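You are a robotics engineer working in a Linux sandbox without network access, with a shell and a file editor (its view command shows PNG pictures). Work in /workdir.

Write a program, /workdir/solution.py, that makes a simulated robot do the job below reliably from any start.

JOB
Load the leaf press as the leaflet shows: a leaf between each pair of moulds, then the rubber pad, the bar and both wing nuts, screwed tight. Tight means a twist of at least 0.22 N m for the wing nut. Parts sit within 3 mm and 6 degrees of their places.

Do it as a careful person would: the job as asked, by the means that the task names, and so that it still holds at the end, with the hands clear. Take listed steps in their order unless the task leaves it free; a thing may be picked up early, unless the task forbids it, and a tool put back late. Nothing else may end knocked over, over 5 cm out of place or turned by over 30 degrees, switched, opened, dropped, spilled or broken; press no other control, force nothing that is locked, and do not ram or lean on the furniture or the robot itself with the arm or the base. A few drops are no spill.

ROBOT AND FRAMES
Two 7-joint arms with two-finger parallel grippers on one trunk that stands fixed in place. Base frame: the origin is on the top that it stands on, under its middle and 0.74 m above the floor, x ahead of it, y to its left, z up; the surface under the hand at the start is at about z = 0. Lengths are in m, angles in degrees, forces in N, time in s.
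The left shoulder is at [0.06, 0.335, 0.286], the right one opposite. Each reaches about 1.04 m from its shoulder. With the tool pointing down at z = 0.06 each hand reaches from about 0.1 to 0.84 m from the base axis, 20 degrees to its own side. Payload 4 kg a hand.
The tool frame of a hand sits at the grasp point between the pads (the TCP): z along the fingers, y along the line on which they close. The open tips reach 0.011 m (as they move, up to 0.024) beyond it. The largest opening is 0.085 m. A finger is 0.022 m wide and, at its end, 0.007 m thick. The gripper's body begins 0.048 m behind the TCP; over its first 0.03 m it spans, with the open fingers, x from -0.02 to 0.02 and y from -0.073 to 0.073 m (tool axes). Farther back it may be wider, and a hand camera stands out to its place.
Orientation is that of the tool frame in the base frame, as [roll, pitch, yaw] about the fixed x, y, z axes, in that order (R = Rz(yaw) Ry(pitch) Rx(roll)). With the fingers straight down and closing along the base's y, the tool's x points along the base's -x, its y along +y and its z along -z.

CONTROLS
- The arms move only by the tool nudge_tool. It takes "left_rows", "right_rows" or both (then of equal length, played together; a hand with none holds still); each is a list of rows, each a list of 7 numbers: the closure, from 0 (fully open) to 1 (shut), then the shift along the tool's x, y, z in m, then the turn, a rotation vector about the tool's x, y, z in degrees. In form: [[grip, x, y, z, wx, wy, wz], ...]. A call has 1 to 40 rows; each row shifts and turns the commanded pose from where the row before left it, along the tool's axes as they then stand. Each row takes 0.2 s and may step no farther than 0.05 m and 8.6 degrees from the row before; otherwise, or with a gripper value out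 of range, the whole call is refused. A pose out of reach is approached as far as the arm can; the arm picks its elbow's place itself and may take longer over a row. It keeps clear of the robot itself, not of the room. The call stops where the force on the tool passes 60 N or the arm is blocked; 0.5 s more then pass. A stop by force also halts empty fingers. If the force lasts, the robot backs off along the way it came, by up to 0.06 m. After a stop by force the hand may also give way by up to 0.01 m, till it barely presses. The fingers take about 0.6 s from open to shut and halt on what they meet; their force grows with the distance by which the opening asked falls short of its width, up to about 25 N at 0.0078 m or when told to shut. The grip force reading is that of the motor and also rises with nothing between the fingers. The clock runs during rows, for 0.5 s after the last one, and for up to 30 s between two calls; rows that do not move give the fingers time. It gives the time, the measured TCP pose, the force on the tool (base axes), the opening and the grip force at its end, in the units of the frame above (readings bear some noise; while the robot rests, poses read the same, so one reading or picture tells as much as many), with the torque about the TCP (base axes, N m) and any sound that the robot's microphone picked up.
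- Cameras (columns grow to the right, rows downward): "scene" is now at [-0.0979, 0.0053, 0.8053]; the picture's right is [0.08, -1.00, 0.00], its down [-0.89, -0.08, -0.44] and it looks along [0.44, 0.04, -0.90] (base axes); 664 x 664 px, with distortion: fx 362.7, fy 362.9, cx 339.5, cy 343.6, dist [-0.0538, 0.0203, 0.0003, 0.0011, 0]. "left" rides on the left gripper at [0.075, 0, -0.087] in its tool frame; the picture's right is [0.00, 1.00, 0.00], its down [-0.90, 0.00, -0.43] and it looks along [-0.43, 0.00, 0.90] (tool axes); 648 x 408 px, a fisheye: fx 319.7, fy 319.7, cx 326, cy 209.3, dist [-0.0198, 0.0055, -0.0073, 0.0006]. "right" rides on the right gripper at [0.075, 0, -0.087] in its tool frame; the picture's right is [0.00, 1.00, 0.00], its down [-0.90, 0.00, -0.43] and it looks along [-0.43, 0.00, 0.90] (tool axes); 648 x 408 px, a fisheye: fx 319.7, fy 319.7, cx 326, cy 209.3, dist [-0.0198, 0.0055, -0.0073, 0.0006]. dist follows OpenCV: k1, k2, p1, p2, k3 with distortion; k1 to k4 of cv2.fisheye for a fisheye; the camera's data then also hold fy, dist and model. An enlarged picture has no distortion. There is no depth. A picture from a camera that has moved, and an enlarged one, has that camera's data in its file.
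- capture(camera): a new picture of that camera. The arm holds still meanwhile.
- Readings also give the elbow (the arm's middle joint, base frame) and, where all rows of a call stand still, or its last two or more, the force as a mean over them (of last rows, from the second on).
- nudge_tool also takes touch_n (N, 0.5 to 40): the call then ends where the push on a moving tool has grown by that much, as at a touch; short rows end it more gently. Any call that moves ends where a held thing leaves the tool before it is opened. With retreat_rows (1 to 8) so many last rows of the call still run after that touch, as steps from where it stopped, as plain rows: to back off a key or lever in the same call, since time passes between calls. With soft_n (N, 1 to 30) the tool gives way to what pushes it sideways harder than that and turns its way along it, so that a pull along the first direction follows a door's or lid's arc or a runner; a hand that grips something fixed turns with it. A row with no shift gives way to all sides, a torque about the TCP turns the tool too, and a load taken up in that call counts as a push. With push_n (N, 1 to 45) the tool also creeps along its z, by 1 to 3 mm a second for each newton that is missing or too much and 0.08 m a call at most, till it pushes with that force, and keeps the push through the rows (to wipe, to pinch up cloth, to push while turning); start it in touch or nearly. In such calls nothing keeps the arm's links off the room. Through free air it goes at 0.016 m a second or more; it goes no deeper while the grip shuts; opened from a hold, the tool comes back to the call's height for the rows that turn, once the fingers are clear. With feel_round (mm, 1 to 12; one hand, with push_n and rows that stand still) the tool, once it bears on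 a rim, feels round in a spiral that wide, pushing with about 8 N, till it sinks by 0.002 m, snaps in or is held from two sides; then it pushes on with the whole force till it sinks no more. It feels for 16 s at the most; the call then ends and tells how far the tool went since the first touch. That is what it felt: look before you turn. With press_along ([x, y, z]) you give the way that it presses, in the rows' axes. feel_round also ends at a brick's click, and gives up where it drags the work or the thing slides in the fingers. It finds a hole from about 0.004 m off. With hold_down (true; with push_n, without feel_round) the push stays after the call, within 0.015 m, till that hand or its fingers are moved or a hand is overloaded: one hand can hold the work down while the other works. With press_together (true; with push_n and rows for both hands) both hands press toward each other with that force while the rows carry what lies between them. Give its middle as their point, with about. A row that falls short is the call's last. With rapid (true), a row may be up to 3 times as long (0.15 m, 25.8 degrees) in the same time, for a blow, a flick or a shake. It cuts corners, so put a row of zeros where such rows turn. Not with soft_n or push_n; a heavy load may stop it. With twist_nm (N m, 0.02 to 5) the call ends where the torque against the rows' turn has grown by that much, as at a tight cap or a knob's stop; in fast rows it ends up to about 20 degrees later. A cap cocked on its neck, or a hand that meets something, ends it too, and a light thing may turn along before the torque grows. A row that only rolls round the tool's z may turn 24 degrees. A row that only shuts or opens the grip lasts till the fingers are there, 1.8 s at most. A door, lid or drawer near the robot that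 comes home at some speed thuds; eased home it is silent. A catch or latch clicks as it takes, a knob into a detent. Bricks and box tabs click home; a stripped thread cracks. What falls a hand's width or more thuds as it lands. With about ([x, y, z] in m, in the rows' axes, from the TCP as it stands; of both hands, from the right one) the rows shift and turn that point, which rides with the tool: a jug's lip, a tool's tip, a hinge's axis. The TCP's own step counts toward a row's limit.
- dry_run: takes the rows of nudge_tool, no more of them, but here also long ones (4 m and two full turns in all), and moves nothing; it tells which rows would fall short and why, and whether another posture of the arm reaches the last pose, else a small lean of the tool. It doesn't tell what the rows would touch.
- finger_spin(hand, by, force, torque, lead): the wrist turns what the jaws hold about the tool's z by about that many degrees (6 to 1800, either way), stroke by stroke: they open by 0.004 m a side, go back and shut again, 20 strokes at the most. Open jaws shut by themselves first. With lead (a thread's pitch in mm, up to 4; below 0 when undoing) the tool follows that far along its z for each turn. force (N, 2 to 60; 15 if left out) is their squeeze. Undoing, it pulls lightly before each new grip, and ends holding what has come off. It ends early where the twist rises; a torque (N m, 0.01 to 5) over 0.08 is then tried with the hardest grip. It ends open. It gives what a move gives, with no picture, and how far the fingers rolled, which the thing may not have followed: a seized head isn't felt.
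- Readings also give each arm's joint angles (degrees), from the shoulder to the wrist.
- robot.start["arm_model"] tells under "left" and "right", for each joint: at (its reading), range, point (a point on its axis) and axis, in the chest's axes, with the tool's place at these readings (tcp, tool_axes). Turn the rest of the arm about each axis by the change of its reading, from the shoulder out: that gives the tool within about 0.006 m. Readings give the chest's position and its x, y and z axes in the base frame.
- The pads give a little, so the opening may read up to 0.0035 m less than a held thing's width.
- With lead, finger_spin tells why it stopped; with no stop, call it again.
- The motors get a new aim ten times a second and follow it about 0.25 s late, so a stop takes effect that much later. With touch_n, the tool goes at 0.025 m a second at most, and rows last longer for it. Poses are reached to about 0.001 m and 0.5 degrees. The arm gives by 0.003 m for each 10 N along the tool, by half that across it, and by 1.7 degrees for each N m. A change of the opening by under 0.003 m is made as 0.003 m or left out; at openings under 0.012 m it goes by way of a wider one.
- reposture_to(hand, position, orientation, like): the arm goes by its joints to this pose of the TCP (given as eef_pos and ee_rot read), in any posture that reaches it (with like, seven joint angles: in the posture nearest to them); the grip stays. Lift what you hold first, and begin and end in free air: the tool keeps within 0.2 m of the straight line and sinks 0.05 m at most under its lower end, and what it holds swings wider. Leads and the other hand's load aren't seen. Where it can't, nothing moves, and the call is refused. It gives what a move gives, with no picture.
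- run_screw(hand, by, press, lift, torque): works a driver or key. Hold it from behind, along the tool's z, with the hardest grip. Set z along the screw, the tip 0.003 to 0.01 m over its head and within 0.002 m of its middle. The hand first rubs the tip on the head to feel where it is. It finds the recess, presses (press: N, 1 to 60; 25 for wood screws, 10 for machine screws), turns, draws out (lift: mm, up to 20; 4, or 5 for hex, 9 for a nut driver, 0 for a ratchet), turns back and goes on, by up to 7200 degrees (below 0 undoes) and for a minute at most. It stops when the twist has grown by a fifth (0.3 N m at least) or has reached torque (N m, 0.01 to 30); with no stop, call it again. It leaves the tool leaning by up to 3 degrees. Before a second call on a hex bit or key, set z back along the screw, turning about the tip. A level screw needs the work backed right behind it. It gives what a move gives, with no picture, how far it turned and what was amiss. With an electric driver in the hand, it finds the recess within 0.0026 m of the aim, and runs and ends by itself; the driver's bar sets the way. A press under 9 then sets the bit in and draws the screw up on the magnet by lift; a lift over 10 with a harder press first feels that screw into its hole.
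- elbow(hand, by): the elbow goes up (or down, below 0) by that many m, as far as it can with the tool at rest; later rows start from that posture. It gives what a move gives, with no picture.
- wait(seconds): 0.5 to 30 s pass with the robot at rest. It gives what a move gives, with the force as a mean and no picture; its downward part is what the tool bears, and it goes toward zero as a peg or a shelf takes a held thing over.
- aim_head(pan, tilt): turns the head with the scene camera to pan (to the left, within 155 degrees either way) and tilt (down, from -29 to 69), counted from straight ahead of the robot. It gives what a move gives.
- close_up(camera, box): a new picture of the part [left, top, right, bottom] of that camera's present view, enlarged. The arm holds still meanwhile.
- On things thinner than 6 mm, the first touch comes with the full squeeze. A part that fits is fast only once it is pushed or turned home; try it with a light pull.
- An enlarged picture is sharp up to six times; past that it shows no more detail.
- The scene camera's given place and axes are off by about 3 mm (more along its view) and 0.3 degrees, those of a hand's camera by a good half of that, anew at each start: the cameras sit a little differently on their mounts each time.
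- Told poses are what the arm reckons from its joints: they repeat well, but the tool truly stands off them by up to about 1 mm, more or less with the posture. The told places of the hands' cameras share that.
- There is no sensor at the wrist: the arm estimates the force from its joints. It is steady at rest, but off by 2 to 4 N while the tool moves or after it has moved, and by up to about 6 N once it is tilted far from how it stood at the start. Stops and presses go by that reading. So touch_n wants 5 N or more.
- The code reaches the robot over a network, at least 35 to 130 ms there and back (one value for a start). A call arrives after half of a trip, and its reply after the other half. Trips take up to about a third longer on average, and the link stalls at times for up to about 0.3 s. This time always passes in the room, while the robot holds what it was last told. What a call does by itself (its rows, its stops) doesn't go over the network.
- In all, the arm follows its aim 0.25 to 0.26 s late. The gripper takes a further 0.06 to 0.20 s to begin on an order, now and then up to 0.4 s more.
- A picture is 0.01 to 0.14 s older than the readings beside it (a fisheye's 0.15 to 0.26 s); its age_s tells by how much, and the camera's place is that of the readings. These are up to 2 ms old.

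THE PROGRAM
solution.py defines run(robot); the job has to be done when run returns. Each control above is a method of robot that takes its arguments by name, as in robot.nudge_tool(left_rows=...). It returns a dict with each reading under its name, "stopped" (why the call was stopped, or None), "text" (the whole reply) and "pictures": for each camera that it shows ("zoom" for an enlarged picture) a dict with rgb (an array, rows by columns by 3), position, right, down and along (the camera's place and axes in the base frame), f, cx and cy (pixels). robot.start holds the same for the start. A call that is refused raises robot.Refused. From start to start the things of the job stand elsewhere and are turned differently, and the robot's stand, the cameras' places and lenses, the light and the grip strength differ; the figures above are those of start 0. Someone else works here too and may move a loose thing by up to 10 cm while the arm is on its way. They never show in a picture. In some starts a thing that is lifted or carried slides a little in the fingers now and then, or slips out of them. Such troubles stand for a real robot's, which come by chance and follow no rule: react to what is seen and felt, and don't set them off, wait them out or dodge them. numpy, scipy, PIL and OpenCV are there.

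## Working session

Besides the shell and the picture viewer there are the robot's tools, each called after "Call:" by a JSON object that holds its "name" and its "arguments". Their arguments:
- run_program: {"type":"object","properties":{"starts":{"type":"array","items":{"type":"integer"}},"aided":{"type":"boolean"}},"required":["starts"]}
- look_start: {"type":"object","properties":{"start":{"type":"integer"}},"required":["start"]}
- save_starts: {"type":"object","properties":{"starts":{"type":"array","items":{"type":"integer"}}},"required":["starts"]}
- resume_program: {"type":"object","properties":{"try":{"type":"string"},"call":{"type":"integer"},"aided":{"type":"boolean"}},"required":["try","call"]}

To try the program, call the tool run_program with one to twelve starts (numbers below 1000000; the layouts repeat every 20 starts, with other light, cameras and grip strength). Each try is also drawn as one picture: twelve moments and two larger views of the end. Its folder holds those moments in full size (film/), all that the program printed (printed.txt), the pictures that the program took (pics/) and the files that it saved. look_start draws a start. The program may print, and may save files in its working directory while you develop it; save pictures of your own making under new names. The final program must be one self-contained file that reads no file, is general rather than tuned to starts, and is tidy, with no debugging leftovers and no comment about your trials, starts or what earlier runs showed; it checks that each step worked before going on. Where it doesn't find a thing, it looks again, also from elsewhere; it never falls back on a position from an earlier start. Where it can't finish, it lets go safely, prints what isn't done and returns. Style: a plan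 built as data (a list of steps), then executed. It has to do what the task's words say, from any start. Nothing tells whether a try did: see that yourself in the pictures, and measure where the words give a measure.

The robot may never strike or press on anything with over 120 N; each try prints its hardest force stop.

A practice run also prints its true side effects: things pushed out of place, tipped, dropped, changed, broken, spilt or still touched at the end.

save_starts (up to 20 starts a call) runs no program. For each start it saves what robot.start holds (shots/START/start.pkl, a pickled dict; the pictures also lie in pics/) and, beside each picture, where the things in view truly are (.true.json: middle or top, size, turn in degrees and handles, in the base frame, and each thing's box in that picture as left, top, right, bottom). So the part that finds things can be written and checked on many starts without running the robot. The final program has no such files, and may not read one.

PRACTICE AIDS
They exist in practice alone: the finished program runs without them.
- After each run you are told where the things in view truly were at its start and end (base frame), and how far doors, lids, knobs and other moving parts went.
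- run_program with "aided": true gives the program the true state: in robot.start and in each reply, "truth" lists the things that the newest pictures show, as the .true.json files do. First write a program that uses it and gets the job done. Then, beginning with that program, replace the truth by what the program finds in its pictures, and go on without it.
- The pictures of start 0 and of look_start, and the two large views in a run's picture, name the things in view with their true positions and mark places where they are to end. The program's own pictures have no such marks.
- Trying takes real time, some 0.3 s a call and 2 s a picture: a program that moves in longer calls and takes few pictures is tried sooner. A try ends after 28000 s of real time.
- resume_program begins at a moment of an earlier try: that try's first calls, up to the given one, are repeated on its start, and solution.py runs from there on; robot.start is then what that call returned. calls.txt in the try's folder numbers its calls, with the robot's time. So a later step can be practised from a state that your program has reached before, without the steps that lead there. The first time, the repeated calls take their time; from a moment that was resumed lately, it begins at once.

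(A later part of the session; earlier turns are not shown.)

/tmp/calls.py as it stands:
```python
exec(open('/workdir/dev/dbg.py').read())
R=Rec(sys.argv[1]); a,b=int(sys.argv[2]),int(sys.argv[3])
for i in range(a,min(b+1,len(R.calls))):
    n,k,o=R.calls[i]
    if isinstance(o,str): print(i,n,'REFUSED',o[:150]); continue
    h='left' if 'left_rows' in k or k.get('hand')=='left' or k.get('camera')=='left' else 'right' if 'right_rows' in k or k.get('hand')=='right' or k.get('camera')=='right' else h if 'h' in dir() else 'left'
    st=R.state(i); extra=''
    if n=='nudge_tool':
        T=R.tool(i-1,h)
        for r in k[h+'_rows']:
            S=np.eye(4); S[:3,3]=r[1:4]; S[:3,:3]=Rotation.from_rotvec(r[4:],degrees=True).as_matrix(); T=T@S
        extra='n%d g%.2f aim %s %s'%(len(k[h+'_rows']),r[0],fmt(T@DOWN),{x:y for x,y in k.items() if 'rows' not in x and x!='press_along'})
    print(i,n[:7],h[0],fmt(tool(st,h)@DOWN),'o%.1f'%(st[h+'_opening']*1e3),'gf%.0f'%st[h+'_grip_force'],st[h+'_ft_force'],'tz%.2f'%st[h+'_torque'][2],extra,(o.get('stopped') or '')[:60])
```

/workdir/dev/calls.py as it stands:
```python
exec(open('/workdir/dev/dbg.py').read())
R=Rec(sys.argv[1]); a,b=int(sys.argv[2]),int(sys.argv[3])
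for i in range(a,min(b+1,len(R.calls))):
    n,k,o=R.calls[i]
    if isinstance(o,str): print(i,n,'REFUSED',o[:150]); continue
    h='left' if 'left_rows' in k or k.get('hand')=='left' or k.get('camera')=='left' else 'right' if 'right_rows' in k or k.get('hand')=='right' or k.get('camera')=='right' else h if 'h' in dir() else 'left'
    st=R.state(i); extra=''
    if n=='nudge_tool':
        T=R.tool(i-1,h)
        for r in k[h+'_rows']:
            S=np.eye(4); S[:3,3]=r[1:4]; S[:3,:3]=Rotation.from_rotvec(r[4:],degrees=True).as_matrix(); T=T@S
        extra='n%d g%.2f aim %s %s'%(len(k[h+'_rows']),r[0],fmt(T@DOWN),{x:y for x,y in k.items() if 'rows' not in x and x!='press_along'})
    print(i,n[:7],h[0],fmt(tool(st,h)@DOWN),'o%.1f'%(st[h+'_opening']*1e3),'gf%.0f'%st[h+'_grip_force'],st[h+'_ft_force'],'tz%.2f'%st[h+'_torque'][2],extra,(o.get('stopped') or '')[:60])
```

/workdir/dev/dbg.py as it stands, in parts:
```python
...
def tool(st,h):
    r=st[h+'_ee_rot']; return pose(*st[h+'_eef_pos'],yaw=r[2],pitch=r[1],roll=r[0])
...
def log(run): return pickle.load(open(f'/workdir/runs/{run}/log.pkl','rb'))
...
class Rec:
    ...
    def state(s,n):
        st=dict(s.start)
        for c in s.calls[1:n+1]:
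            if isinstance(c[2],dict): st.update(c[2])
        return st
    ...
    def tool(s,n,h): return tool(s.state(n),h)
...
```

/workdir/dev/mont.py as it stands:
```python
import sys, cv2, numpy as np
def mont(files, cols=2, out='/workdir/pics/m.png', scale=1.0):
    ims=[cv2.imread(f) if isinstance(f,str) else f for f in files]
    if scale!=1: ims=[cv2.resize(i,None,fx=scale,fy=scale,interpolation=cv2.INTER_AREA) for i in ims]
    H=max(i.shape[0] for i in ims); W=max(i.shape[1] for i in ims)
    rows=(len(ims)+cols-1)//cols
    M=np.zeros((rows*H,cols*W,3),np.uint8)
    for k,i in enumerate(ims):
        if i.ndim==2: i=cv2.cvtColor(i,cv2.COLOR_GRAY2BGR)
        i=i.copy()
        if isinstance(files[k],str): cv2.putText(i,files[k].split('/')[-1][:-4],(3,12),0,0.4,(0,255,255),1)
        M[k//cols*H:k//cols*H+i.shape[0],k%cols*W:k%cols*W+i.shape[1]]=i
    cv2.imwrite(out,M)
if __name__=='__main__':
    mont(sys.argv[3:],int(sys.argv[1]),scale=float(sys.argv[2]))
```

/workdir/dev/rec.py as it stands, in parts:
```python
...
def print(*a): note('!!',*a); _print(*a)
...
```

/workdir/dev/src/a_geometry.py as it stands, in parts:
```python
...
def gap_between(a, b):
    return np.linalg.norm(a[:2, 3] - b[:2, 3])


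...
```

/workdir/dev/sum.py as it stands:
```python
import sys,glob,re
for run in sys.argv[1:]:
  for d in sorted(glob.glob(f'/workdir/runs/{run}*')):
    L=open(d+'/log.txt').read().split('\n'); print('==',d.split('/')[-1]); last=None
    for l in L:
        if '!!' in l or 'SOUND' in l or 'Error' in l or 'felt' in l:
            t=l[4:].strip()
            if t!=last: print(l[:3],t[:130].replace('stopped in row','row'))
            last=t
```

Call:
{"name": "run_program", "arguments": {"starts": [22,23,24,26,27,28,29,31]}}

```text
start 22: the program ran to its end; ended at 730 s after 422 calls; force stops 0; side effects: none; picture: runs/018_start22/film.png
truly, at the start (base frame, m): lower mould middle [0.218, 0.324, 0.011], turned -87.0 degrees; leaf blank middle [0.433, 0.418, 0.019], turned -90.0 degrees; upper mould middle [0.118, -0.159, 0.006], turned -27.0 degrees; lower mould middle [0.186, 0.432, 0.011], turned -92.0 degrees; leaf blank middle [0.433, 0.362, 0.019], turned -90.0 degrees; upper mould middle [0.225, -0.191, 0.006], turned -51.0 degrees; lower mould middle [0.33, 0.332, 0.011], turned -104.0 degrees; leaf blank middle [0.433, 0.306, 0.019], turned -90.0 degrees; upper mould middle [0.331, -0.186, 0.006], turned -86.0 degrees; lower mould middle [0.34, 0.427, 0.011], turned -71.0 degrees; leaf blank middle [0.433, 0.25, 0.019], turned -90.0 degrees; upper mould middle [0.263, -0.29, 0.006], turned -71.0 degrees; rubber pad middle [0.16, 0.121, 0.005], turned -77.0 degrees; press bar middle [0.397, 0.036, 0.008], turned -96.0 degrees; wing nut middle [0.47, -0.218, 0.012], turned 12.0 degrees; wing nut middle [0.345, -0.299, 0.01], turned 94.0 degrees
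truly, at the end (base frame, m): lower mould middle [0.288, 0.108, 0.027], turned -90.0 degrees; leaf blank middle [0.288, -0.025, 0.029], turned -89.0 degrees; upper mould middle [0.118, -0.159, 0.006], turned -27.0 degrees; lower mould middle [0.288, 0.042, 0.027], turned -90.0 degrees; leaf blank middle [0.288, 0.173, 0.031], turned 90.0 degrees; upper mould middle [0.225, -0.191, 0.006], turned -51.0 degrees; lower mould middle [0.288, -0.025, 0.027], turned 91.0 degrees; leaf blank middle [0.288, 0.17, 0.03], turned 90.0 degrees; upper mould middle [0.331, -0.186, 0.006], turned -86.0 degrees; lower mould middle [0.288, 0.173, 0.027], turned 90.0 degrees; leaf blank middle [0.288, 0.11, 0.03], turned -90.0 degrees; upper mould middle [0.263, -0.29, 0.006], turned -71.0 degrees; rubber pad middle [0.16, 0.121, 0.005], turned -77.0 degrees; press bar middle [0.397, 0.036, 0.008], turned -96.0 degrees; wing nut middle [0.47, -0.218, 0.012], turned 12.0 degrees; wing nut middle [0.345, -0.299, 0.01], turned 94.0 degrees
lay leaf 1: the leaf does not sit in its place
lay leaf 4: no leaf lies where it can be gripped
lay leaf 4: no leaf is to be found
lay leaf 4: no leaf is to be found
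lay leaf 4: no leaf is to be found
Not done: lay leaf 4; put on upper mould 1; put on upper mould 2; put on upper mould 3; put on upper mould 4; put on the rubber pad; put on the bar; put on the left wing nut; run down the left wing nut; put on the right wing nut; run down the right wing nut; tighten the left wing nut; tighten the right wing nut; make sure that the left wing nut is still tight

start 23: the program ran to its end; ended at 1237 s after 803 calls; force stops 1, the hardest at 83 N; side effects: none; picture: runs/018_start23/film.png
truly, at the start (base frame, m): lower mould middle [0.259, 0.136, 0.011], turned -91.0 degrees; leaf blank middle [0.462, 0.228, 0.019], turned -85.0 degrees; upper mould middle [0.224, -0.321, 0.006], turned -81.0 degrees; lower mould middle [0.144, 0.195, 0.011], turned -117.0 degrees; leaf blank middle [0.467, 0.173, 0.019], turned -85.0 degrees; upper mould middle [0.225, -0.406, 0.006], turned 1.0 degrees; lower mould middle [0.361, 0.158, 0.011], turned -99.0 degrees; leaf blank middle [0.471, 0.117, 0.019], turned -85.0 degrees; upper mould middle [0.325, -0.323, 0.006], turned -92.0 degrees; lower mould middle [0.272, 0.293, 0.011], turned -98.0 degrees; leaf blank middle [0.476, 0.061, 0.019], turned -85.0 degrees; upper mould middle [0.328, -0.449, 0.006], turned -110.0 degrees; rubber pad middle [0.186, -0.074, 0.005], turned -103.0 degrees; press bar middle [0.474, -0.15, 0.008], turned -91.0 degrees; wing nut middle [0.419, -0.374, 0.012], turned -46.0 degrees; wing nut middle [0.42, -0.476, 0.01], turned 2.0 degrees
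truly, at the end (base frame, m): lower mould middle [0.338, -0.176, 0.027], turned -90.0 degrees; upper mould middle [0.338, -0.109, 0.036], turned -90.0 degrees; lower mould middle [0.338, -0.109, 0.027], turned 90.0 degrees; upper mould middle [0.338, -0.176, 0.036], turned 90.0 degrees; lower mould middle [0.338, 0.022, 0.027], turned 90.0 degrees; upper mould middle [0.338, -0.044, 0.036], turned -90.0 degrees; lower mould middle [0.338, -0.044, 0.027], turned -90.0 degrees; upper mould middle [0.339, 0.022, 0.036], turned -90.0 degrees; rubber pad middle [0.338, -0.076, 0.046], turned 90.0 degrees; press bar middle [0.337, -0.075, 0.059], turned -90.0 degrees; wing nut middle [0.338, 0.072, 0.078], turned 61.0 degrees; wing nut middle [0.338, -0.224, 0.078], turned 0.0 degrees; green stock box middle [0.648, 0.374, 0.029], turned -88.0 degrees; leaf rest middle [0.469, 0.145, 0.009], turned -85.0 degrees
seat lower mould 2: the left hand was stopped on its way
seat lower mould 2: the left hand was stopped on its way
put on the right wing nut: the wing nut is no longer where it was
The press is loaded and both wing nuts are tight.

start 24: the program ran to its end; ended at 395 s after 251 calls; force stops 0; side effects: none; picture: runs/018_start24/film.png
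truly, at the start (base frame, m): lower mould middle [0.182, 0.134, 0.011], turned -93.0 degrees; leaf blank middle [0.473, 0.269, 0.019], turned -87.0 degrees; upper mould middle [0.164, -0.287, 0.006], turned -105.0 degrees; lower mould middle [0.239, 0.218, 0.011], turned -72.0 degrees; leaf blank middle [0.476, 0.213, 0.019], turned -87.0 degrees; upper mould middle [0.269, -0.435, 0.006], turned 115.0 degrees; lower mould middle [0.382, 0.171, 0.011], turned -83.0 degrees; leaf blank middle [0.478, 0.157, 0.019], turned -87.0 degrees; upper mould middle [0.344, -0.323, 0.006], turned -88.0 degrees; lower mould middle [0.336, 0.306, 0.011], turned -115.0 degrees; leaf blank middle [0.481, 0.101, 0.019], turned -87.0 degrees; upper mould middle [0.381, -0.417, 0.006], turned -77.0 degrees; rubber pad middle [0.181, -0.079, 0.005], turned -110.0 degrees; press bar middle [0.476, -0.135, 0.008], turned -98.0 degrees; wing nut middle [0.485, -0.342, 0.012], turned -10.0 degrees; wing nut middle [0.567, -0.365, 0.012], turned -2.0 degrees
truly, at the end (base frame, m): lower mould middle [0.338, -0.043, 0.027], turned 90.0 degrees; leaf blank middle [0.339, -0.173, 0.03], turned -90.0 degrees; upper mould middle [0.164, -0.287, 0.006], turned -105.0 degrees; lower mould middle [0.339, -0.108, 0.027], turned 90.0 degrees; leaf blank middle [0.338, -0.175, 0.032], turned -90.0 degrees; upper mould middle [0.269, -0.435, 0.006], turned 115.0 degrees; lower mould middle [0.338, 0.022, 0.027], turned -90.0 degrees; leaf blank middle [0.338, 0.022, 0.029], turned -89.0 degrees; upper mould middle [0.344, -0.323, 0.006], turned -88.0 degrees; lower mould middle [0.338, -0.176, 0.027], turned 90.0 degrees; leaf blank middle [0.339, -0.178, 0.031], turned -90.0 degrees; upper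 mould middle [0.381, -0.417, 0.006], turned -77.0 degrees; rubber pad middle [0.181, -0.079, 0.005], turned -110.0 degrees; press bar middle [0.476, -0.135, 0.008], turned -98.0 degrees; wing nut middle [0.485, -0.342, 0.012], turned -10.0 degrees; wing nut middle [0.567, -0.365, 0.012], turned -2.0 degrees
lay leaf 2: the leaf does not sit in its place
lay leaf 2: the leaf does not sit in its place
lay leaf 2: the leaf does not sit in its place
lay leaf 2: no leaf lies where it can be gripped
Not done: lay leaf 2; lay leaf 3; lay leaf 4; put on upper mould 1; put on upper mould 2; put on upper mould 3; put on upper mould 4; put on the rubber pad; put on the bar; put on the left wing nut; run down the left wing nut; put on the right wing nut; run down the right wing nut; tighten the left wing nut; tighten the right wing nut; make sure that the left wing nut is still tight

start 26: the program ran to its end; ended at 1335 s after 816 calls; force stops 0; side effects: none; picture: runs/018_start26/film.png
truly, at the start (base frame, m): lower mould middle [0.265, 0.158, 0.011], turned -85.0 degrees; leaf blank middle [0.492, 0.296, 0.019], turned -88.0 degrees; upper mould middle [0.181, -0.313, 0.006], turned -91.0 degrees; lower mould middle [0.153, 0.207, 0.011], turned -116.0 degrees; leaf blank middle [0.495, 0.24, 0.019], turned -88.0 degrees; upper mould middle [0.175, -0.42, 0.006], turned -8.0 degrees; lower mould middle [0.367, 0.168, 0.011], turned -42.0 degrees; leaf blank middle [0.497, 0.184, 0.019], turned -88.0 degrees; upper mould middle [0.373, -0.334, 0.006], turned -89.0 degrees; lower mould middle [0.333, 0.264, 0.011], turned -105.0 degrees; leaf blank middle [0.5, 0.128, 0.019], turned -88.0 degrees; upper mould middle [0.391, -0.44, 0.006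], turned -73.0 degrees; rubber pad middle [0.236, -0.048, 0.005], turned -85.0 degrees; press bar middle [0.451, -0.124, 0.008], turned -103.0 degrees; wing nut middle [0.59, -0.331, 0.012], turned -17.0 degrees; wing nut middle [0.507, -0.437, 0.012], turned -4.0 degrees
truly, at the end (base frame, m): lower mould middle [0.338, -0.176, 0.027], turned -90.0 degrees; upper mould middle [0.339, -0.043, 0.036], turned -90.0 degrees; lower mould middle [0.338, -0.11, 0.027], turned 90.0 degrees; upper mould middle [0.338, -0.11, 0.036], turned 90.0 degrees; lower mould middle [0.339, 0.024, 0.027], turned -90.0 degrees; upper mould middle [0.338, 0.024, 0.036], turned 90.0 degrees; lower mould middle [0.339, -0.043, 0.027], turned -90.0 degrees; upper mould middle [0.338, -0.176, 0.036], turned -90.0 degrees; rubber pad middle [0.338, -0.077, 0.046], turned 90.0 degrees; press bar middle [0.338, -0.077, 0.059], turned -90.0 degrees; wing nut middle [0.338, -0.224, 0.078], turned 0.0 degrees; wing nut middle [0.338, 0.072, 0.078], turned 70.0 degrees; green stock box middle [0.648, 0.374, 0.029], turned -88.0 degrees; leaf rest middle [0.496, 0.212, 0.009], turned -88.0 degrees
put on the rubber pad: the rubber pad sticks on the studs
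The press is loaded and both wing nuts are tight.

start 27: the program ran to its end; ended at 1261 s after 808 calls; force stops 0; side effects: none; picture: runs/018_start27/film.png
truly, at the start (base frame, m): lower mould middle [0.28, 0.199, 0.011], turned -86.0 degrees; leaf blank middle [0.492, 0.302, 0.019], turned -95.0 degrees; upper mould middle [0.163, -0.278, 0.006], turned -100.0 degrees; lower mould middle [0.17, 0.188, 0.011], turned -87.0 degrees; leaf blank middle [0.488, 0.247, 0.019], turned -95.0 degrees; upper mould middle [0.252, -0.37, 0.006], turned -56.0 degrees; lower mould middle [0.378, 0.216, 0.011], turned -88.0 degrees; leaf blank middle [0.483, 0.191, 0.019], turned -95.0 degrees; upper mould middle [0.292, -0.282, 0.006], turned -85.0 degrees; lower mould middle [0.375, 0.369, 0.011], turned -165.0 degrees; leaf blank middle [0.478, 0.135, 0.019], turned -95.0 degrees; upper mould middle [0.392, -0.403, 0.006], turned -101.0 degrees; rubber pad middle [0.226, -0.048, 0.005], turned -91.0 degrees; press bar middle [0.49, -0.075, 0.008], turned -92.0 degrees; wing nut middle [0.503, -0.304, 0.01], turned -45.0 degrees; wing nut middle [0.386, -0.275, 0.012], turned -12.0 degrees
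truly, at the end (base frame, m): lower mould middle [0.339, 0.007, 0.027], turned -90.0 degrees; leaf blank middle [0.339, -0.058, 0.029], turned -92.0 degrees; upper mould middle [0.339, -0.058, 0.036], turned -90.0 degrees; lower mould middle [0.339, -0.058, 0.027], turned 90.0 degrees; leaf blank middle [0.338, -0.123, 0.029], turned 90.0 degrees; upper mould middle [0.339, -0.125, 0.036], turned 90.0 degrees; lower mould middle [0.339, -0.125, 0.027], turned -90.0 degrees; leaf blank middle [0.338, 0.072, 0.029], turned 90.0 degrees; upper mould middle [0.339, 0.007, 0.036], turned -90.0 degrees; lower mould middle [0.338, 0.073, 0.027], turned 90.0 degrees; leaf blank middle [0.339, 0.007, 0.029], turned 90.0 degrees; upper mould middle [0.338, 0.073, 0.036], turned -90.0 degrees; rubber pad middle [0.338, -0.027, 0.046], turned -90.0 degrees; press bar middle [0.338, -0.027, 0.059], turned 90.0 degrees; wing nut middle [0.338, -0.174, 0.078], turned 0.0 degrees; wing nut middle [0.338, 0.122, 0.078], turned 66.0 degrees
The press is loaded and both wing nuts are tight.

start 28: the program ran to its end; ended at 1352 s after 845 calls; force stops 0; side effects: none; picture: runs/018_start28/film.png
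truly, at the start (base frame, m): lower mould middle [0.226, 0.278, 0.011], turned -81.0 degrees; leaf blank middle [0.432, 0.36, 0.019], turned -89.0 degrees; upper mould middle [0.176, -0.196, 0.006], turned -108.0 degrees; lower mould middle [0.163, 0.395, 0.011], turned -116.0 degrees; leaf blank middle [0.433, 0.304, 0.019], turned -89.0 degrees; upper mould middle [0.208, -0.345, 0.006], turned -101.0 degrees; lower mould middle [0.342, 0.287, 0.011], turned -93.0 degrees; leaf blank middle [0.434, 0.248, 0.019], turned -89.0 degrees; upper mould middle [0.321, -0.218, 0.006], turned 145.0 degrees; lower mould middle [0.284, 0.377, 0.011], turned -58.0 degrees; leaf blank middle [0.435, 0.192, 0.019], turned -89.0 degrees; upper mould middle [0.34, -0.323, 0.006], turned -102.0 degrees; rubber pad middle [0.185, 0.041, 0.005], turned -91.0 degrees; press bar middle [0.41, -0.017, 0.008], turned -92.0 degrees; wing nut middle [0.501, -0.258, 0.012], turned -47.0 degrees; wing nut middle [0.464, -0.348, 0.012], turned 31.0 degrees
truly, at the end (base frame, m): lower mould middle [0.288, 0.057, 0.027], turned -90.0 degrees; upper mould middle [0.288, 0.058, 0.036], turned 89.0 degrees; lower mould middle [0.289, -0.008, 0.027], turned -90.0 degrees; upper mould middle [0.289, -0.008, 0.036], turned 90.0 degrees; lower mould middle [0.288, 0.123, 0.027], turned -90.0 degrees; upper mould middle [0.289, 0.124, 0.036], turned -90.0 degrees; lower mould middle [0.289, -0.075, 0.027], turned -90.0 degrees; upper mould middle [0.289, -0.075, 0.036], turned -90.0 degrees; rubber pad middle [0.287, 0.025, 0.046], turned -90.0 degrees; press bar middle [0.288, 0.023, 0.059], turned -90.0 degrees; wing nut middle [0.288, -0.124, 0.078], turned 0.0 degrees; wing nut middle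 [0.288, 0.172, 0.078], turned -107.0 degrees; leaf rest middle [0.433, 0.276, 0.009], turned -89.0 degrees; green stock box middle [0.598, 0.474, 0.029], turned -88.0 degrees; leaflet middle [0.589, 0.022, 0.133], turned -90.0 degrees
put on upper mould 2: the upper mould is not held as it should be
put on upper mould 3: the upper mould is not held as it should be
put on the left wing nut: the wing nut is not held as it should be
The press is loaded and both wing nuts are tight.

start 29: the program ran to its end; ended at 1405 s after 909 calls; force stops 0; side effects: none; picture: runs/018_start29/film.png
truly, at the start (base frame, m): lower mould middle [0.254, 0.264, 0.011], turned -82.0 degrees; leaf blank middle [0.483, 0.368, 0.019], turned -90.0 degrees; upper mould middle [0.151, -0.163, 0.006], turned -93.0 degrees; lower mould middle [0.265, 0.393, 0.011], turned -89.0 degrees; leaf blank middle [0.483, 0.312, 0.019], turned -90.0 degrees; upper mould middle [0.274, -0.272, 0.006], turned -152.0 degrees; lower mould middle [0.374, 0.266, 0.011], turned -105.0 degrees; leaf blank middle [0.483, 0.256, 0.019], turned -90.0 degrees; upper mould middle [0.39, -0.226, 0.006], turned -82.0 degrees; lower mould middle [0.383, 0.346, 0.011], turned -88.0 degrees; leaf blank middle [0.483, 0.2, 0.019], turned -90.0 degrees; upper mould middle [0.383, -0.3, 0.006], turned -105.0 degrees; rubber pad middle [0.189, 0.054, 0.005], turned -68.0 degrees; press bar middle [0.449, -0.017, 0.008], turned -91.0 degrees; wing nut middle [0.583, -0.212, 0.012], turned 9.0 degrees; wing nut middle [0.56, -0.329, 0.012], turned -20.0 degrees
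truly, at the end (base frame, m): lower mould middle [0.339, -0.01, 0.027], turned 90.0 degrees; upper mould middle [0.338, -0.01, 0.036], turned -91.0 degrees; lower mould middle [0.338, 0.057, 0.027], turned -90.0 degrees; upper mould middle [0.337, 0.057, 0.036], turned -91.0 degrees; lower mould middle [0.338, 0.123, 0.027], turned 90.0 degrees; upper mould middle [0.339, -0.076, 0.036], turned -90.0 degrees; lower mould middle [0.338, -0.076, 0.027], turned -90.0 degrees; upper mould middle [0.338, 0.123, 0.036], turned -90.0 degrees; rubber pad middle [0.338, 0.023, 0.046], turned -90.0 degrees; press bar middle [0.338, 0.024, 0.059], turned 90.0 degrees; wing nut middle [0.338, 0.172, 0.078], turned -155.0 degrees; wing nut middle [0.338, -0.124, 0.078], turned -180.0 degrees; leaf rest middle [0.483, 0.284, 0.009], turned -90.0 degrees; green stock box middle [0.648, 0.474, 0.029], turned -88.0 degrees; leaflet middle [0.63, 0.064, 0.133], turned -89.0 degrees
seat lower mould 4: the fingers met something on the way to the lower mould
tighten the left wing nut: the wing nut does not come tight
The press is loaded and both wing nuts are tight.

start 31: the program ran to its end; ended at 1295 s after 789 calls; force stops 0; side effects: none; picture: runs/018_start31/film.png
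truly, at the start (base frame, m): lower mould middle [0.229, 0.263, 0.011], turned -77.0 degrees; leaf blank middle [0.478, 0.363, 0.019], turned -91.0 degrees; upper mould middle [0.204, -0.155, 0.006], turned -91.0 degrees; lower mould middle [0.185, 0.363, 0.011], turned -94.0 degrees; leaf blank middle [0.477, 0.307, 0.019], turned -91.0 degrees; upper mould middle [0.212, -0.25, 0.006], turned -68.0 degrees; lower mould middle [0.359, 0.273, 0.011], turned -115.0 degrees; leaf blank middle [0.475, 0.251, 0.019], turned -91.0 degrees; upper mould middle [0.343, -0.219, 0.006], turned -67.0 degrees; lower mould middle [0.341, 0.379, 0.011], turned -75.0 degrees; leaf blank middle [0.474, 0.195, 0.019], turned -91.0 degrees; upper mould middle [0.393, -0.298, 0.006], turned -91.0 degrees; rubber pad middle [0.203, 0.05, 0.005], turned 97.0 degrees; press bar middle [0.473, -0.037, 0.008], turned -88.0 degrees; wing nut middle [0.581, -0.23, 0.012], turned -21.0 degrees; wing nut middle [0.419, -0.355, 0.01], turned -180.0 degrees
truly, at the end (base frame, m): lower mould middle [0.338, 0.056, 0.027], turned -90.0 degrees; upper mould middle [0.338, 0.056, 0.036], turned 90.0 degrees; lower mould middle [0.338, -0.009, 0.027], turned 90.0 degrees; upper mould middle [0.338, -0.009, 0.036], turned 90.0 degrees; lower mould middle [0.338, 0.123, 0.027], turned 90.0 degrees; upper mould middle [0.339, -0.076, 0.036], turned -90.0 degrees; lower mould middle [0.338, -0.076, 0.027], turned -90.0 degrees; upper mould middle [0.338, 0.123, 0.036], turned -90.0 degrees; rubber pad middle [0.338, 0.023, 0.046], turned -90.0 degrees; press bar middle [0.337, 0.024, 0.059], turned 90.0 degrees; wing nut middle [0.338, 0.172, 0.078], turned 81.0 degrees; wing nut middle [0.338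, -0.124, 0.078], turned -1.0 degrees; leaf rest middle [0.476, 0.279, 0.009], turned -91.0 degrees; green stock box middle [0.648, 0.474, 0.029], turned -88.0 degrees; leaflet middle [0.627, 0.027, 0.133], turned -89.0 degrees
put on upper mould 2: the right hand was stopped on its way
The press is loaded and both wing nuts are tight.
```

```bash
cd /workdir; python3 dev/sum.py 018 | grep -v 'Not done\|The press is'; grep -h -A8 'lay leaf' runs/018_start2[24]/log.txt | grep -v 'sighted\|lay leaf\|speck\|mould \[.*\] \[' | cut -c1-140 | head -50
```

```text
== 018_start22
140 !! lay leaf 1: the leaf does not sit in its place
223 !! lay leaf 4: no leaf lies where it can be gripped
290 !! lay leaf 4: no leaf is to be found
== 018_start23
 45 !! seat lower mould 2: the left hand was stopped on its way
398 felt row 2 (right hand): it sank and bears again, or is held from two sides; the commanded pose is now the measured one
503 !! put on the right wing nut: the wing nut is no longer where it was
== 018_start24
153 !! lay leaf 2: the leaf does not sit in its place
247 !! lay leaf 2: no leaf lies where it can be gripped
== 018_start26
341 felt row 2 (right hand): it sank and bears again, or is held from two sides; the commanded pose is now the measured one
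343 felt row 2 (right hand): it sank and bears again, or is held from two sides; the commanded pose is now the measured one
345 felt None [-0.6   0.6   2.31] [3.7, -3.8, 8.9]
345 !! put on the rubber pad: the rubber pad sticks on the studs
398 felt row 2 (right hand): it sank and bears again, or is held from two sides; the commanded pose is now the measured one
400 felt None [-1.1   0.5   2.09] [-1.1, -1.9, 10.3]
463 felt row 2 (right hand): it sank and bears again, or is held from two sides; the commanded pose is now the measured one
465 felt None [-1.4  -0.1   1.22] [-0.5, -0.3, 4.7]
== 018_start27
344 felt row 2 (right hand): it sank and bears again, or is held from two sides; the commanded pose is now the measured one
377 felt row 2 (right hand): it sank and bears again, or is held from two sides; the commanded pose is now the measured one
== 018_start28
261 !! put on upper mould 2: the upper mould is not held as it should be
311 !! put on upper mould 3: the upper mould is not held as it should be
403 felt None [-1.4   2.8  -1.99] [-1.2, 1.4, 9.1]
464 !! put on the left wing nut: the wing nut is not held as it should be
== 018_start29
 97 !! seat lower mould 4: the fingers met something on the way to the lower mould
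350 felt None [-1.2  -1.7   1.48] [-0.3, 2.6, 11.7]
759 !! tighten the left wing nut: the wing nut does not come tight
== 018_start31
248 !! put on upper mould 2: the right hand was stopped on its way
364 felt row 2 (left hand): it sank and bears again, or is held from two sides; the commanded pose is now the measured one 
115   left grip 27 lean 0 cost 2.8 [432.1 305.5 18.0 | 1.1 t0.0]
134   in hand [-0.1 -0.0 0.1 | -0.2 t1.0] [ 0.24  1.02 -0.2 ] 0.95 [0.3 -0.0 0.8 | -0.4 t0.0] 0.95
134   mould [-0.5 0.8 0.0 | 0.0 t0.0] 0.98
136   lowered [ 0.37 -0.25 -0.21] [0.2, -0.8, 0.4]
140   placed [-1.1 2.6 0.0 | -0.3 t0.0] corner 0.0 0.98
158   leaf [292.5 171.8 18.0 | 0.7 t0.0] [432.2 361.6 18.0 | 0.9 t0.0] [432.8 418.1 18.0 | 0.7 t0.0] [431.4 249.5 18.0 | -0.6 t0.0]
158   rack [433.6 334.8 0.0 | 90.1 t0.0]
158   rubber pad [157.6 121.1 0.0 | 103.2 t0.0]
158   bar [389.4 36.7 0.0 | 83.6 t0.0]
158   wing nut [329.7 -301.6 9.5 | 94.1 t90.0] [466.5 -220.2 0.0 | -168.5 t0.0]
158   left grip 27 lean 0 cost 2.8 [432.2 361.6 18.0 | 0.9 t0.0]
171   in hand [0.1 -0.1 -0.1 | -0.8 t0.7] [ 0.1   0.65 -0.85] 0.93 [0.3 -0.1 0.3 | -0.9 t0.1] 0.93
171   mould [-0.4 0.8 0.0 | 0.0 t0.0] 0.76
173   lowered [ 0.23 -0.07  0.01] [2.2, -1.6, 1.1]
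177   placed [-1.3 0.1 0.0 | 0.3 t0.0] corner 0.0 0.79
177   left grip 27 lean 0 cost 2.9 [432.8 418.1 18.0 | 0.7 t0.0]
190   in hand [0.1 0.0 -0.3 | -0.3 t1.3] [-0.26  1.27 -0.32] 0.98 [0.6 0.0 0.5 | -0.3 t0.0] 0.99
190   mould [-0.0 -0.2 0.0 | 0.1 t0.0] 0.96
192   lowered [ 0.2  -0.43  0.2 ] [2.0, -0.1, 2.4]
196   placed [-0.1 0.1 0.0 | 0.2 t0.0] corner 0.0 0.98
196   left grip 27 lean 0 cost 1.3 [431.4 249.5 18.0 | -0.6 t0.0]
211   in hand [-0.0 0.0 -0.2 | 0.2 t0.9] [0.24 0.87 0.21] 0.99 [0.3 0.0 0.4 | 0.2 t0.0] 0.99
211   mould [-0.3 0.0 0.0 | 0.0 t0.0] 0.93
219   lowered [ 0.08  0.46 -0.3 ] [1.1, 0.1, 0.1]
223   placed [-0.3 2.0 0.0 | -0.8 t0.0] corner 0.0 0.97
241   leaf
241   rack [432.7 335.0 0.0 | 90.2 t0.0]
241   rubber pad [157.6 121.1 0.0 | 103.2 t0.0]
241   bar [390.1 36.6 0.0 | 83.2 t0.0]
241   wing nut [329.7 -301.6 9.5 | 94.1 t90.0] [466.5 -220.1 0.0 | -168.5 t0.0]
303   leaf
303   rack [434.4 334.9 0.0 | 90.0 t0.0]
303   rubber pad [157.6 121.0 0.0 | 103.2 t0.0]
303   bar [390.2 36.6 0.0 | 83.2 t0.0]
303   wing nut [329.7 -301.7 9.5 | 94.1 t90.0] [466.5 -220.2 0.0 | -168.4 t0.0]
367   leaf
367   rack [433.0 334.9 0.0 | 90.5 t0.0]
367   rubber pad [157.6 121.1 0.0 | 103.2 t0.0]
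367   bar [390.0 36.6 0.0 | 83.2 t0.0]
367   wing nut [329.7 -301.7 9.5 | 94.1 t90.0] [466.5 -220.2 0.0 | -168.5 t0.0]
--
110   left grip 27 lean 0 cost 2.7 [476.2 160.8 18.0 | -4.8 t0.0]
127   in hand [-0.2 0.0 -0.4 | -0.1 t1.2] [ 0.12  1.24 -0.11] 0.98 [0.4 0.0 0.5 | -0.1 t0.0] 0.99
127   mould [-0.4 -0.1 0.0 | 0.0 t0.0] 0.94
129   lowered [-0.03 -0.35  0.19] [0.8, 0.9, 0.4]
133   placed [-0.0 -0.6 0.0 | 0.3 t0.0] corner 0.0 0.97
133   left grip 27 lean 0 cost 3.2 [473.1 273.0 18.0 | 4.6 t0.0]
147   in hand [0.1 0.0 0.1 | 0.0 t0.9] [0.13 0.87 0.04] 0.98 [0.5 0.0 0.7 | 0.0 t0.0] 0.98
147   mould [-0.2 0.1 0.0 | -0.0 t0.0] 0.99
149   lowered [ 0.09  0.17 -0.08] [-0.5, -1.0, 0.7]
```

```bash
cd /workdir; sed -n '/seat lower mould 2/,/seat lower mould 3/p' runs/018_start23/log.txt | grep -v 'speck\|rack\|bar \|pad\|wing nut\|leaf \|upper' | cut -c1-220; python3 dev/calls.py 018_start23 40 47 | cut -c1-200; python3 - <<'E'
exec(open('/workdir/dev/dbg.py').read())
import re
for d in sorted(glob.glob('/workdir/runs/01[78]_*')):
    R=Rec(d.split('/')[-1]); L=open(d+'/log.txt').read().split('\n'); out=[]
    for i,l in enumerate(L):
        if 'lowered [' in l:
            n=int(l[:3]); T=R.tool(n,'left'); pl=L[i+1]; 
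            if 'placed' not in pl: continue
            e=[float(x) for x in re.findall(r'-?\d+\.\d+',pl)[:2]]
            S=pickle.load(open(d+'/states.pkl','rb')); 
            rel=R.state(n+1)['left_opening']
            # error in the tool's y axis: need the mould frame
            st=S[max(k for k in S if k<n)]; m=min((f for nm,f in st[4] if nm=='lower mould'),key=lambda f:gap_between(f,T))
            w=m[:3,:3]@[*e,0]; out.append('%+.1f/%+.1f r%+.0f y%+.0f'%(w@T[:3,0],w@T[:3,1],np.degrees(np.arcsin(T[2,1])),np.sign(T[1,1])))
    print(d[-7:],' | '.join(out),'gf',R.state(n)['left_grip_force'],'o',R.state(n)['left_opening'],rel)
E
```

```text
 44 seat lower mould 2
 44   left grip 80 lean 12 cost 1.8 [257.2 139.0 0.0 | -0.9 t0.0]
 45   stopped: stopped in row 5 (left hand): the force on the tool passed its limit at 83 N (the readings are from after the stop); the commanded pose is now the measured one
 45 !! seat lower mould 2: the left hand was stopped on its way
 61   lower mould [273.9 294.3 0.0 | 172.5 t0.0] [146.8 196.2 0.0 | 153.1 t0.0] [257.4 139.0 0.0 | -0.9 t0.0]
 61 seat lower mould 2
 61   left grip 80 lean 12 cost 1.8 [257.4 139.0 0.0 | -0.9 t0.0]
 64   sighted [2.1 -2.9 0.0 | -0.2 t0.0] 0.94
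 68   sighted [-0.1 0.6 0.0 | 0.4 t0.0] 0.89
 72   stopped: stopped in row 4 (left hand): the held thing left the tool; the commanded pose is now the measured one
 72 !! seat lower mould 2: the left hand was stopped on its way
 88   lower mould [146.2 196.1 0.0 | 153.1 t0.0] [273.4 294.5 0.0 | 172.2 t0.0] [258.1 138.5 0.0 | 173.7 t0.0]
 88 seat lower mould 2
 88   left grip 80 lean 12 cost 1.8 [258.1 138.5 0.0 | 173.7 t0.0]
 91   sighted [-2.8 2.6 0.0 | -0.1 t0.0] 0.94
 95   sighted [0.2 -0.4 0.0 | -0.1 t0.0] 0.91
101   in hand [-0.1 0.8 0.6 | 0.1 t0.1] [-0.05  0.08  0.08] 0.98 [-0.1 0.9 0.7 | 0.1 t0.0] 0.95
103   lowered True [ 0.2  -0.38  0.83] [0.8, 3.5, 0.2]
107   placed [-0.4 0.4 0.7 | -0.4 t0.2] corner 0.8 0.93
107 seat lower mould 3
40 nudge_t l [338.5 22.5 35.4 | 90.1 t0.1] o80.0 gf35 [-0.9, 4.7, 6.1] tz0.09 n7 g0.20 aim [338.0 22.7 31.7 | 90.2 t0.2] {'touch_n': 9} 
41 nudge_t l [338.6 22.7 32.0 | 90.3 t0.1] o85.3 gf0 [-0.2, 2.9, 1.0] tz0.04 n2 g0.00 aim [338.5 22.5 35.4 | 90.1 t0.1] {} 
42 nudge_t l [338.7 22.0 91.5 | 90.3 t0.1] o85.3 gf0 [1.9, 2.6, -1.7] tz0.09 n5 g0.00 aim [338.6 22.7 92.0 | 90.3 t0.1] {} 
43 wait l [338.8 22.0 91.6 | 90.3 t0.1] o85.3 gf0 [1.8, 2.7, -1.7] tz0.10  
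44 close_u l [338.8 22.0 91.6 | 90.3 t0.1] o85.3 gf0 [1.8, 2.7, -1.7] tz0.10  
45 nudge_t l [299.1 74.7 88.0 | 89.8 t5.0] o85.3 gf0 [1.7, 3.5, 1.1] tz-0.04 n7 g0.00 aim [257.1 136.2 80.4 | 89.1 t12.0] {} stopped in row 5 (left hand): the force on the tool passed i
46 nudge_t l [299.1 74.1 89.8 | 90.0 t5.1] o85.3 gf0 [-0.1, 2.5, 0.6] tz-0.07 n2 g0.00 aim [299.1 74.7 88.0 | 89.8 t5.0] {} 
47 nudge_t l [298.1 73.7 159.7 | 90.0 t5.2] o85.3 gf0 [0.9, 0.1, -1.3] tz0.05 n5 g0.00 aim [299.1 74.1 160.0 | 90.0 t5.1] {} 
start21 +0.5/+0.8 r-7 y-1 | +0.5/+0.6 r+8 y-1 | +0.2/+0.1 r+0 y-1 | -1.3/-0.3 r+0 y+1 gf 37.9 o 0.0268 0.0317
start25 +0.1/+0.8 r-7 y-1 | -0.6/+1.3 r-7 y+1 | -0.2/+0.4 r+0 y-1 | -0.8/+2.4 r+0 y+1 gf 41.7 o 0.0267 0.0325
start37 -0.2/+1.2 r-7 y-1 | +0.1/+0.4 r+7 y-1 | -0.3/-0.2 r-0 y+1 | -0.5/-0.0 r+0 y+1 gf 30.5 o 0.0268 0.0316
start22 -1.1/-2.6 r+7 y+1 | -1.3/-0.1 r+7 y+1 | -0.1/-0.1 r+7 y-1 | -0.3/-2.0 r-0 y-1 gf 44.8 o 0.0266 0.0317
start23 +0.0/-0.2 r-7 y-1 | -0.6/-0.4 r-7 y+1 | -0.3/-0.3 r+0 y+1 | -0.2/-0.0 r-0 y-1 gf 34.5 o 0.0267 0.0315
start24 -0.0/+0.6 r-7 y-1 | -0.1/-3.0 r+7 y-1 | -0.7/+2.6 r+7 y-1 | +0.2/-2.9 r+7 y-1 gf 31.0 o 0.0268 0.0317
start26 +0.2/-0.3 r-7 y-1 | -0.3/+0.3 r+7 y-1 | -0.3/+0.0 r+0 y+1 | +0.4/+0.3 r+0 y-1 gf 35.5 o 0.0267 0.0316
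start27 -0.4/-1.1 r+6 y+1 | +0.4/+1.7 r-7 y+1 | -0.3/+0.1 r-0 y+1 | +0.1/-0.2 r+0 y-1 gf 30.2 o 0.0269 0.0315
start28 -0.3/+0.2 r+7 y+1 | -0.1/+0.3 r+7 y-1 | -0.4/+0.0 r+0 y-1 | +0.4/+0.2 r-0 y+1 gf 24.7 o 0.0267 0.0316
start29 +0.0/+1.1 r-7 y-1 | +0.2/-0.6 r+7 y-1 | -0.1/+0.2 r+0 y-1 | -0.3/-1.0 r+0 y+1 gf 41.7 o 0.0266 0.0326
start31 +0.1/+0.8 r-7 y-1 | +0.3/+0.0 r+7 y-1 | -0.1/+0.2 r+0 y-1 | +0.6/+0.1 r+0 y-1 gf 21.7 o 0.0269 0.0316
```

```bash
cd /workdir; f() { grep -v 'speck\|  rack\|  bar \|  rubber pad\|  wing nut\|  leaf \|  upper mould\|  lower mould' | cut -c1-150; }; sed -n '/seat lower mould 4/,/lay leaf 1/p' runs/018_start29/log.txt | f | head -8; python3 dev/calls.py 018_start29 94 97 | cut -c1-200; for s in 26 28 27; do echo == $s; sed -n '/put on the rubber pad/,/put on the left/p' runs/018_start$s/log.txt | f | sed 's/stopped in row.*measured one/S/; s/stopped in row.*$/S/'; done; sed -n '/tighten the left/,$p' runs/018_start29/log.txt | awk '/turned/{printf "%s%s/%s/%.1f ", $3, ($4=="True"?"S":""), $(NF-1), $NF*1000; next} /nut on stud/{print "  z="$7; next} /run down|tighten|make sure/{print ""; print substr($0,5,30)}' | cut -c1-1800
```

```text
 91 seat lower mould 4
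 91   left grip 80 lean 24 cost 3.5 [254.6 265.3 0.0 | 8.1 t0.0]
 94   sighted [-0.9 -0.3 0.0 | 0.4 t0.0] 0.95
 97 !! seat lower mould 4: the fingers met something on the way to the lower mould
111 seat lower mould 4
111   left grip 44 lean 12 cost 2.3 [303.7 279.8 0.0 | 8.3 t0.0]
114   sighted [-1.1 -0.7 0.0 | 0.1 t0.0] 0.90
118   sighted [-0.2 0.2 0.0 | -0.1 t0.0] 0.91
94 close_u l [255.1 259.1 81.4 | 98.6 t24.2] o84.4 gf0 [0.6, -0.6, 2.5] tz0.09  
95 nudge_t l [253.3 259.1 46.2 | 98.3 t23.8] o84.4 gf0 [1.0, -1.0, 2.3] tz0.00 n3 g0.00 aim [254.5 259.5 46.3 | 98.5 t24.0] {} 
96 nudge_t l [254.9 259.6 46.1 | 98.3 t23.7] o84.4 gf0 [0.3, -0.8, 2.2] tz0.06 n1 g0.00 aim [254.2 259.4 46.3 | 98.5 t23.9] {} 
97 nudge_t l [254.2 259.6 28.2 | 98.8 t24.1] o84.7 gf0 [0.6, -0.6, 3.1] tz0.16 n7 g0.00 aim [254.5 259.5 21.3 | 98.5 t24.0] {'touch_n': 8} stopped in row 7 (left hand): the force on the tool changed 
== 26
311 put on the rubber pad
311   right grip 40 lean 12 cost 1.6 [236.5 -46.2 0.0 | 95.0 t0.0]
314   sighted [-0.4 0.2 0.0 | -0.1 t0.0] 0.89
318   sighted [0.0 -0.1 0.0 | 0.0 t0.0] 0.96
329   in hand [-1.8 -0.8 2.4 | -0.1 t5.0] [ 5.03 -0.4  -0.08] 0.84 [1.4 -0.8 -2.2 | 0.8 t0.0] 0.30
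339   in hand [-0.4 0.2 0.2 | 0.0 t1.9] [1.86 0.1  0.02] 0.83 [0.5 -0.2 -0.8 | 0.3 t0.0] 0.71
340   lowered True [-0.2   0.2  24.31] [0.8, -0.6, 0.1]
341   felt S [0.5  0.1  3.
342   lowered False [0.2  1.8  2.61] [-3.9, -2.0, 14.7]
343   felt S [-0.1   0.3  
344   lowered False [-0.1   0.4   2.71] [-2.0, -0.5, 14.1]
345   felt None [-0.6   0.6   2.31] [3.7, -3.8, 8.9]
345 !! put on the rubber pad: the rubber pad sticks on the studs
357   put down [0.15 0.05 3.9 ]
371 put on the rubber pad
371   right grip 40 lean 12 cost 1.6 [235.2 -43.5 0.0 | 94.5 t0.0]
374   sighted [0.4 0.1 0.0 | -0.1 t0.0] 0.90
380   sighted [0.0 0.1 0.0 | 0.0 t0.0] 0.95
391   in hand [-2.4 -0.9 2.6 | 0.0 t5.2] [ 5.19 -0.46  0.04] 0.79 [2.4 -0.1 -3.3 | 0.2 t0.0] 0.54
396   in hand [-0.4 0.3 0.1 | 0.0 t2.0] [ 2.   -0.09  0.03] 0.80 [0.6 -0.1 -1.0 | 0.3 t0.0] 0.73
397   lowered True [-0.1   0.8  24.19] [1.1, -1.4, 3.1]
398   felt S [0.8  0.3  2.
399   lowered False [0.1  2.   2.79] [-0.9, -0.2, 12.7]
400   felt None [-1.1   0.5   2.09] [-1.1, -1.9, 10.3]
407   placed [-2.2 0.9 -1.9 | -0.1 t0.0] corner -1.9 0.72
407 put on the bar
407   right grip 40 lean 0 cost 0.8 [452.9 -121.8 0.0 | 77.2 t0.0]
410   sighted [-3.3 0.4 0.0 | -0.1 t0.0] 0.87
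417   sighted [-0.0 0.3 0.0 | -0.1 t0.0] 0.77
427   in hand [2.9 -1.0 0.8 | 0.1 t4.1] [-4.06 -0.68  0.07] 0.79 [-0.2 -0.2 -0.0 | 0.1 t0.0] 0.48
434   in hand [1.1 -0.1 1.1 | -0.1 t1.7] [-0.42  1.68 -0.09] 0.74 [1.2 -0.8 2.5 | -0.8 t0.0] 0.45
439   in hand [-0.9 -0.0 -1.1 | 0.1 t4.1] [-0.76  4.07  0.16] 0.70 [1.9 -0.5 2.8 | -0.5 t0.0] 0.22
449   in hand [0.5 0.6 0.7 | -0.0 t1.7] [ 1.47  0.8  -0.02] 0.78 [3.1 -0.4 1.6 | -0.6 t0.0] 0.66
454   in hand [-0.1 -1.2 -1.4 | -0.1 t4.0] [-3.89  0.73 -0.06] 0.86 [-0.7 -0.5 -0.9 | -0.1 t0.0] 0.65
461   in hand [0.7 0.7 2.5 | 0.3 t2.3] [2.28 0.21 0.25] 0.88 [1.8 -0.3 3.2 | -0.1 t0.0] 0.63
462   lowered True [ 0.1  -0.1  16.32] [1.7, 0.2, -3.9]
463   felt S [ 0.4  -0.3  
464   lowered True [0.6  0.   5.32] [0.6, 0.1, -4.0]
465   felt None [-1.4  -0.1   1.22] [-0.5, -0.3, 4.7]
472   placed [0.8 -1.7 3.3 | 0.5 t0.0] corner 3.3 0.62
472 put on the left wing nut
== 28
371 put on the rubber pad
371   left grip 40 lean 12 cost 1.9 [180.9 42.9 0.0 | 88.8 t0.0]
379   sighted [-2.2 -4.6 0.0 | -0.0 t0.0] 0.94
384   sighted [0.0 -0.2 0.0 | -0.1 t0.0] 0.93
394   in hand [0.5 0.1 -0.7 | -0.2 t2.7] [-2.73  0.19 -0.2 ] 0.80 [1.3 -0.4 -1.1 | -0.8 t0.0] 0.66
401   in hand [0.0 -0.1 -0.1 | -0.1 t0.7] [-0.67 -0.06 -0.1 ] 0.82 [0.1 -0.0 -0.4 | -0.2 t0.0] 0.81
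402   lowered True [-0.2   0.3  19.41] [0.2, 1.6, -1.2]
403   felt None [-1.4   2.8  -1.99] [-1.2, 1.4, 9.1]
410   placed [0.8 0.6 0.0 | -0.2 t0.0] corner 0.0 0.90
410 put on the bar
410   right grip 40 lean 0 cost 0.8 [402.7 -13.9 0.0 | 86.3 t0.0]
417   sighted [-2.8 -7.5 0.0 | 1.8 t0.0] 0.93
421   sighted [-0.0 0.4 0.0 | 0.1 t0.0] 0.89
431   in hand [1.2 -0.2 1.3 | -0.1 t1.7] [-1.69 -0.02 -0.07] 0.94 [0.9 0.0 0.9 | 0.1 t0.0] 0.86
441   in hand [0.2 -0.1 -0.4 | -0.0 t0.3] [-0.17 -0.2  -0.01] 0.87 [-0.1 -0.1 -0.2 | 0.1 t0.0] 0.85
442   lowered False [-0.8  -0.3   1.14] [-2.6, -2.4, 2.2]
449   placed [-0.7 0.0 1.0 | -0.0 t0.0] corner 1.0 0.84
449 put on the left wing nut
== 27
310 put on the rubber pad
310   right grip 40 lean 12 cost 1.9 [224.9 -50.1 0.0 | 89.5 t0.0]
313   sighted [3.0 -0.9 0.0 | -0.1 t0.0] 0.97
322   sighted [-0.0 -0.0 0.0 | 0.0 t0.0] 0.97
332   in hand [-0.3 0.5 0.0 | 0.1 t3.8] [-3.84 -0.26  0.09] 0.76 [-1.4 -0.4 -0.5 | 0.9 t0.0] 0.64
342   in hand [-0.3 -0.2 -0.4 | 0.1 t0.9] [-0.86 -0.06  0.06] 0.79 [0.0 -0.2 -0.5 | 0.2 t0.0] 0.76
343   lowered True [ 0.2   0.   12.84] [-1.3, -1.6, -1.6]
344   felt S [-0.2   0.   
351   placed [-1.0 -0.5 0.8 | 0.2 t0.0] corner 0.8 0.76
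351 put on the bar
351   right grip 40 lean 0 cost 0.8 [485.3 -75.5 0.0 | 86.7 t0.0]
354   sighted [3.3 -5.8 0.0 | 1.6 t0.0] 0.96
360   sighted [-0.0 -0.2 0.0 | 0.0 t0.0] 0.92
370   in hand [-1.9 0.3 1.5 | -0.1 t2.2] [ 2.22 -0.17 -0.09] 0.95 [-1.8 -0.1 0.9 | -0.0 t0.0] 0.86
375   in hand [-0.7 -0.0 -0.4 | -0.1 t0.5] [ 0.23  0.48 -0.09] 0.91 [0.0 0.2 0.1 | 0.2 t0.0] 0.84
376   lowered True [ 0.1   0.2  13.12] [-0.4, 1.5, -5.7]
377   felt S [0.5  0.6  0.
384   placed [0.5 1.0 1.3 | 0.0 t0.0] corner 1.3 0.84
384 put on the left wing nut

tighten the left wing nut
  z=68.3
30/-0.12/17.8 30/-0.08/17.8 30/-0.14/17.8 30/-0.04/17.8 30/0.03/17.8 30/-0.03/17.8 30/-0.15/17.8 30/-0.00/17.8 30/-0.05/17.8 30/-0.03/17.8 30/-0.06/17.8 30/-0.04/17.8 30/-0.03/17.8 30/-0.07/17.8 30/-0.05/17.8 30/0.03/17.8 30/0.01/17.8 30/0.42/18.1 6S/0.06/18.1 7S/-0.03/18.1 4S/-0.05/18.1 3S/0.00/18.1 3S/0.02/18.5 2S/-0.14/18.5 2S/0.04/18.1 3S/-0.07/18.5 1S/0.07/18.5 2S/0.11/18.5 2S/-0.19/18.5 1S/-0.04/18.5 1S/0.02/18.5 1S/0.19/18.5 1S/0.15/18.5 2S/0.03/18.5 1S/0.18/18.5 3S/0.27/18.5 0S/0.19/18.5 0S/0.29/18.5 1S/0.04/18.5 1S/0.21/18.5 1S/0.24/18.5 1S/0.13/18.5 0S/0.54/18.5 1S/0.24/18.5 1S/0.31/18.5 1S/0.35/18.5 1S/0.08/18.5 1S/0.22/18.5 1S/0.21/18.5 0S/0.30/18.5 1S/0.36/18.5 0S/0.38/18.5 1S/0.10/18.5 1S/0.30/18.5 1S/0.21/18.5 0S/0.42/18.5 0S/0.26/18.5 0S/0.11/18.5 1S/0.19/18.5 1S/0.34/18.5 0S/0.45/18.5 1S/0.10/18.5 1S/0.31/18.5 0S/0.11/18.5 0S/0.26/18.5 1S/0.25/18.5 1S/0.39/18.5 0S/0.58/18.5 1S/0.09/18.5 1S/0.26/18.5 -0S/0.57/18.5 1S/0.05/18.5 0S/0.28/18.5 0S/0.07/18.5 1S/0.46/18.5 1S/0.07/18.5 -0S/0.35/18.5 1S/0.26/18.5 0S/0.44/18.5 1S/0.24/18.5 0S/0.30/18.5 1S/0.45/18.5 
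!! tighten the left wing nut: 

tighten the left wing nut
  z=66.5
4S/0.01/18.1 6S/0.27/18.5 1S/0.37/18.5 0S/0.12/18.5 0S/0.18/18.5 1S/0.53/18.5 0S/0.37/18.5 -1S/0.56/18.5 2S/0.68/18.5   z=66.6

tighten the right wing nut
  z=67.9
30/0.18/17.8 30/0.07/17.8 30/0.25/17.8 30/0.32/17.8 30/0.37/17.8 30/0.37/17.8 29/0.27/17.8 30/0.20/17.8 30/0.38/18.1 30/0.51/18.1 29/0.36/18.5 10S/0.71/18.5 0S/0.66/18.5   z=67.2

make sure that the left wing n
  z=66.6
10S/0.31/18.5 0S/0.27/18.5 0S/0.17/18.5 0S/0.28/18.5 0S/0.25/18.5 1S/0.65/18.5 2S/0.36/18.5 0S/0.77/18.5 1S/0.14/18.5 0S/0.43/18.5 0S/0.62/18.5 -0S/0.52/18.5   z=66.5
```

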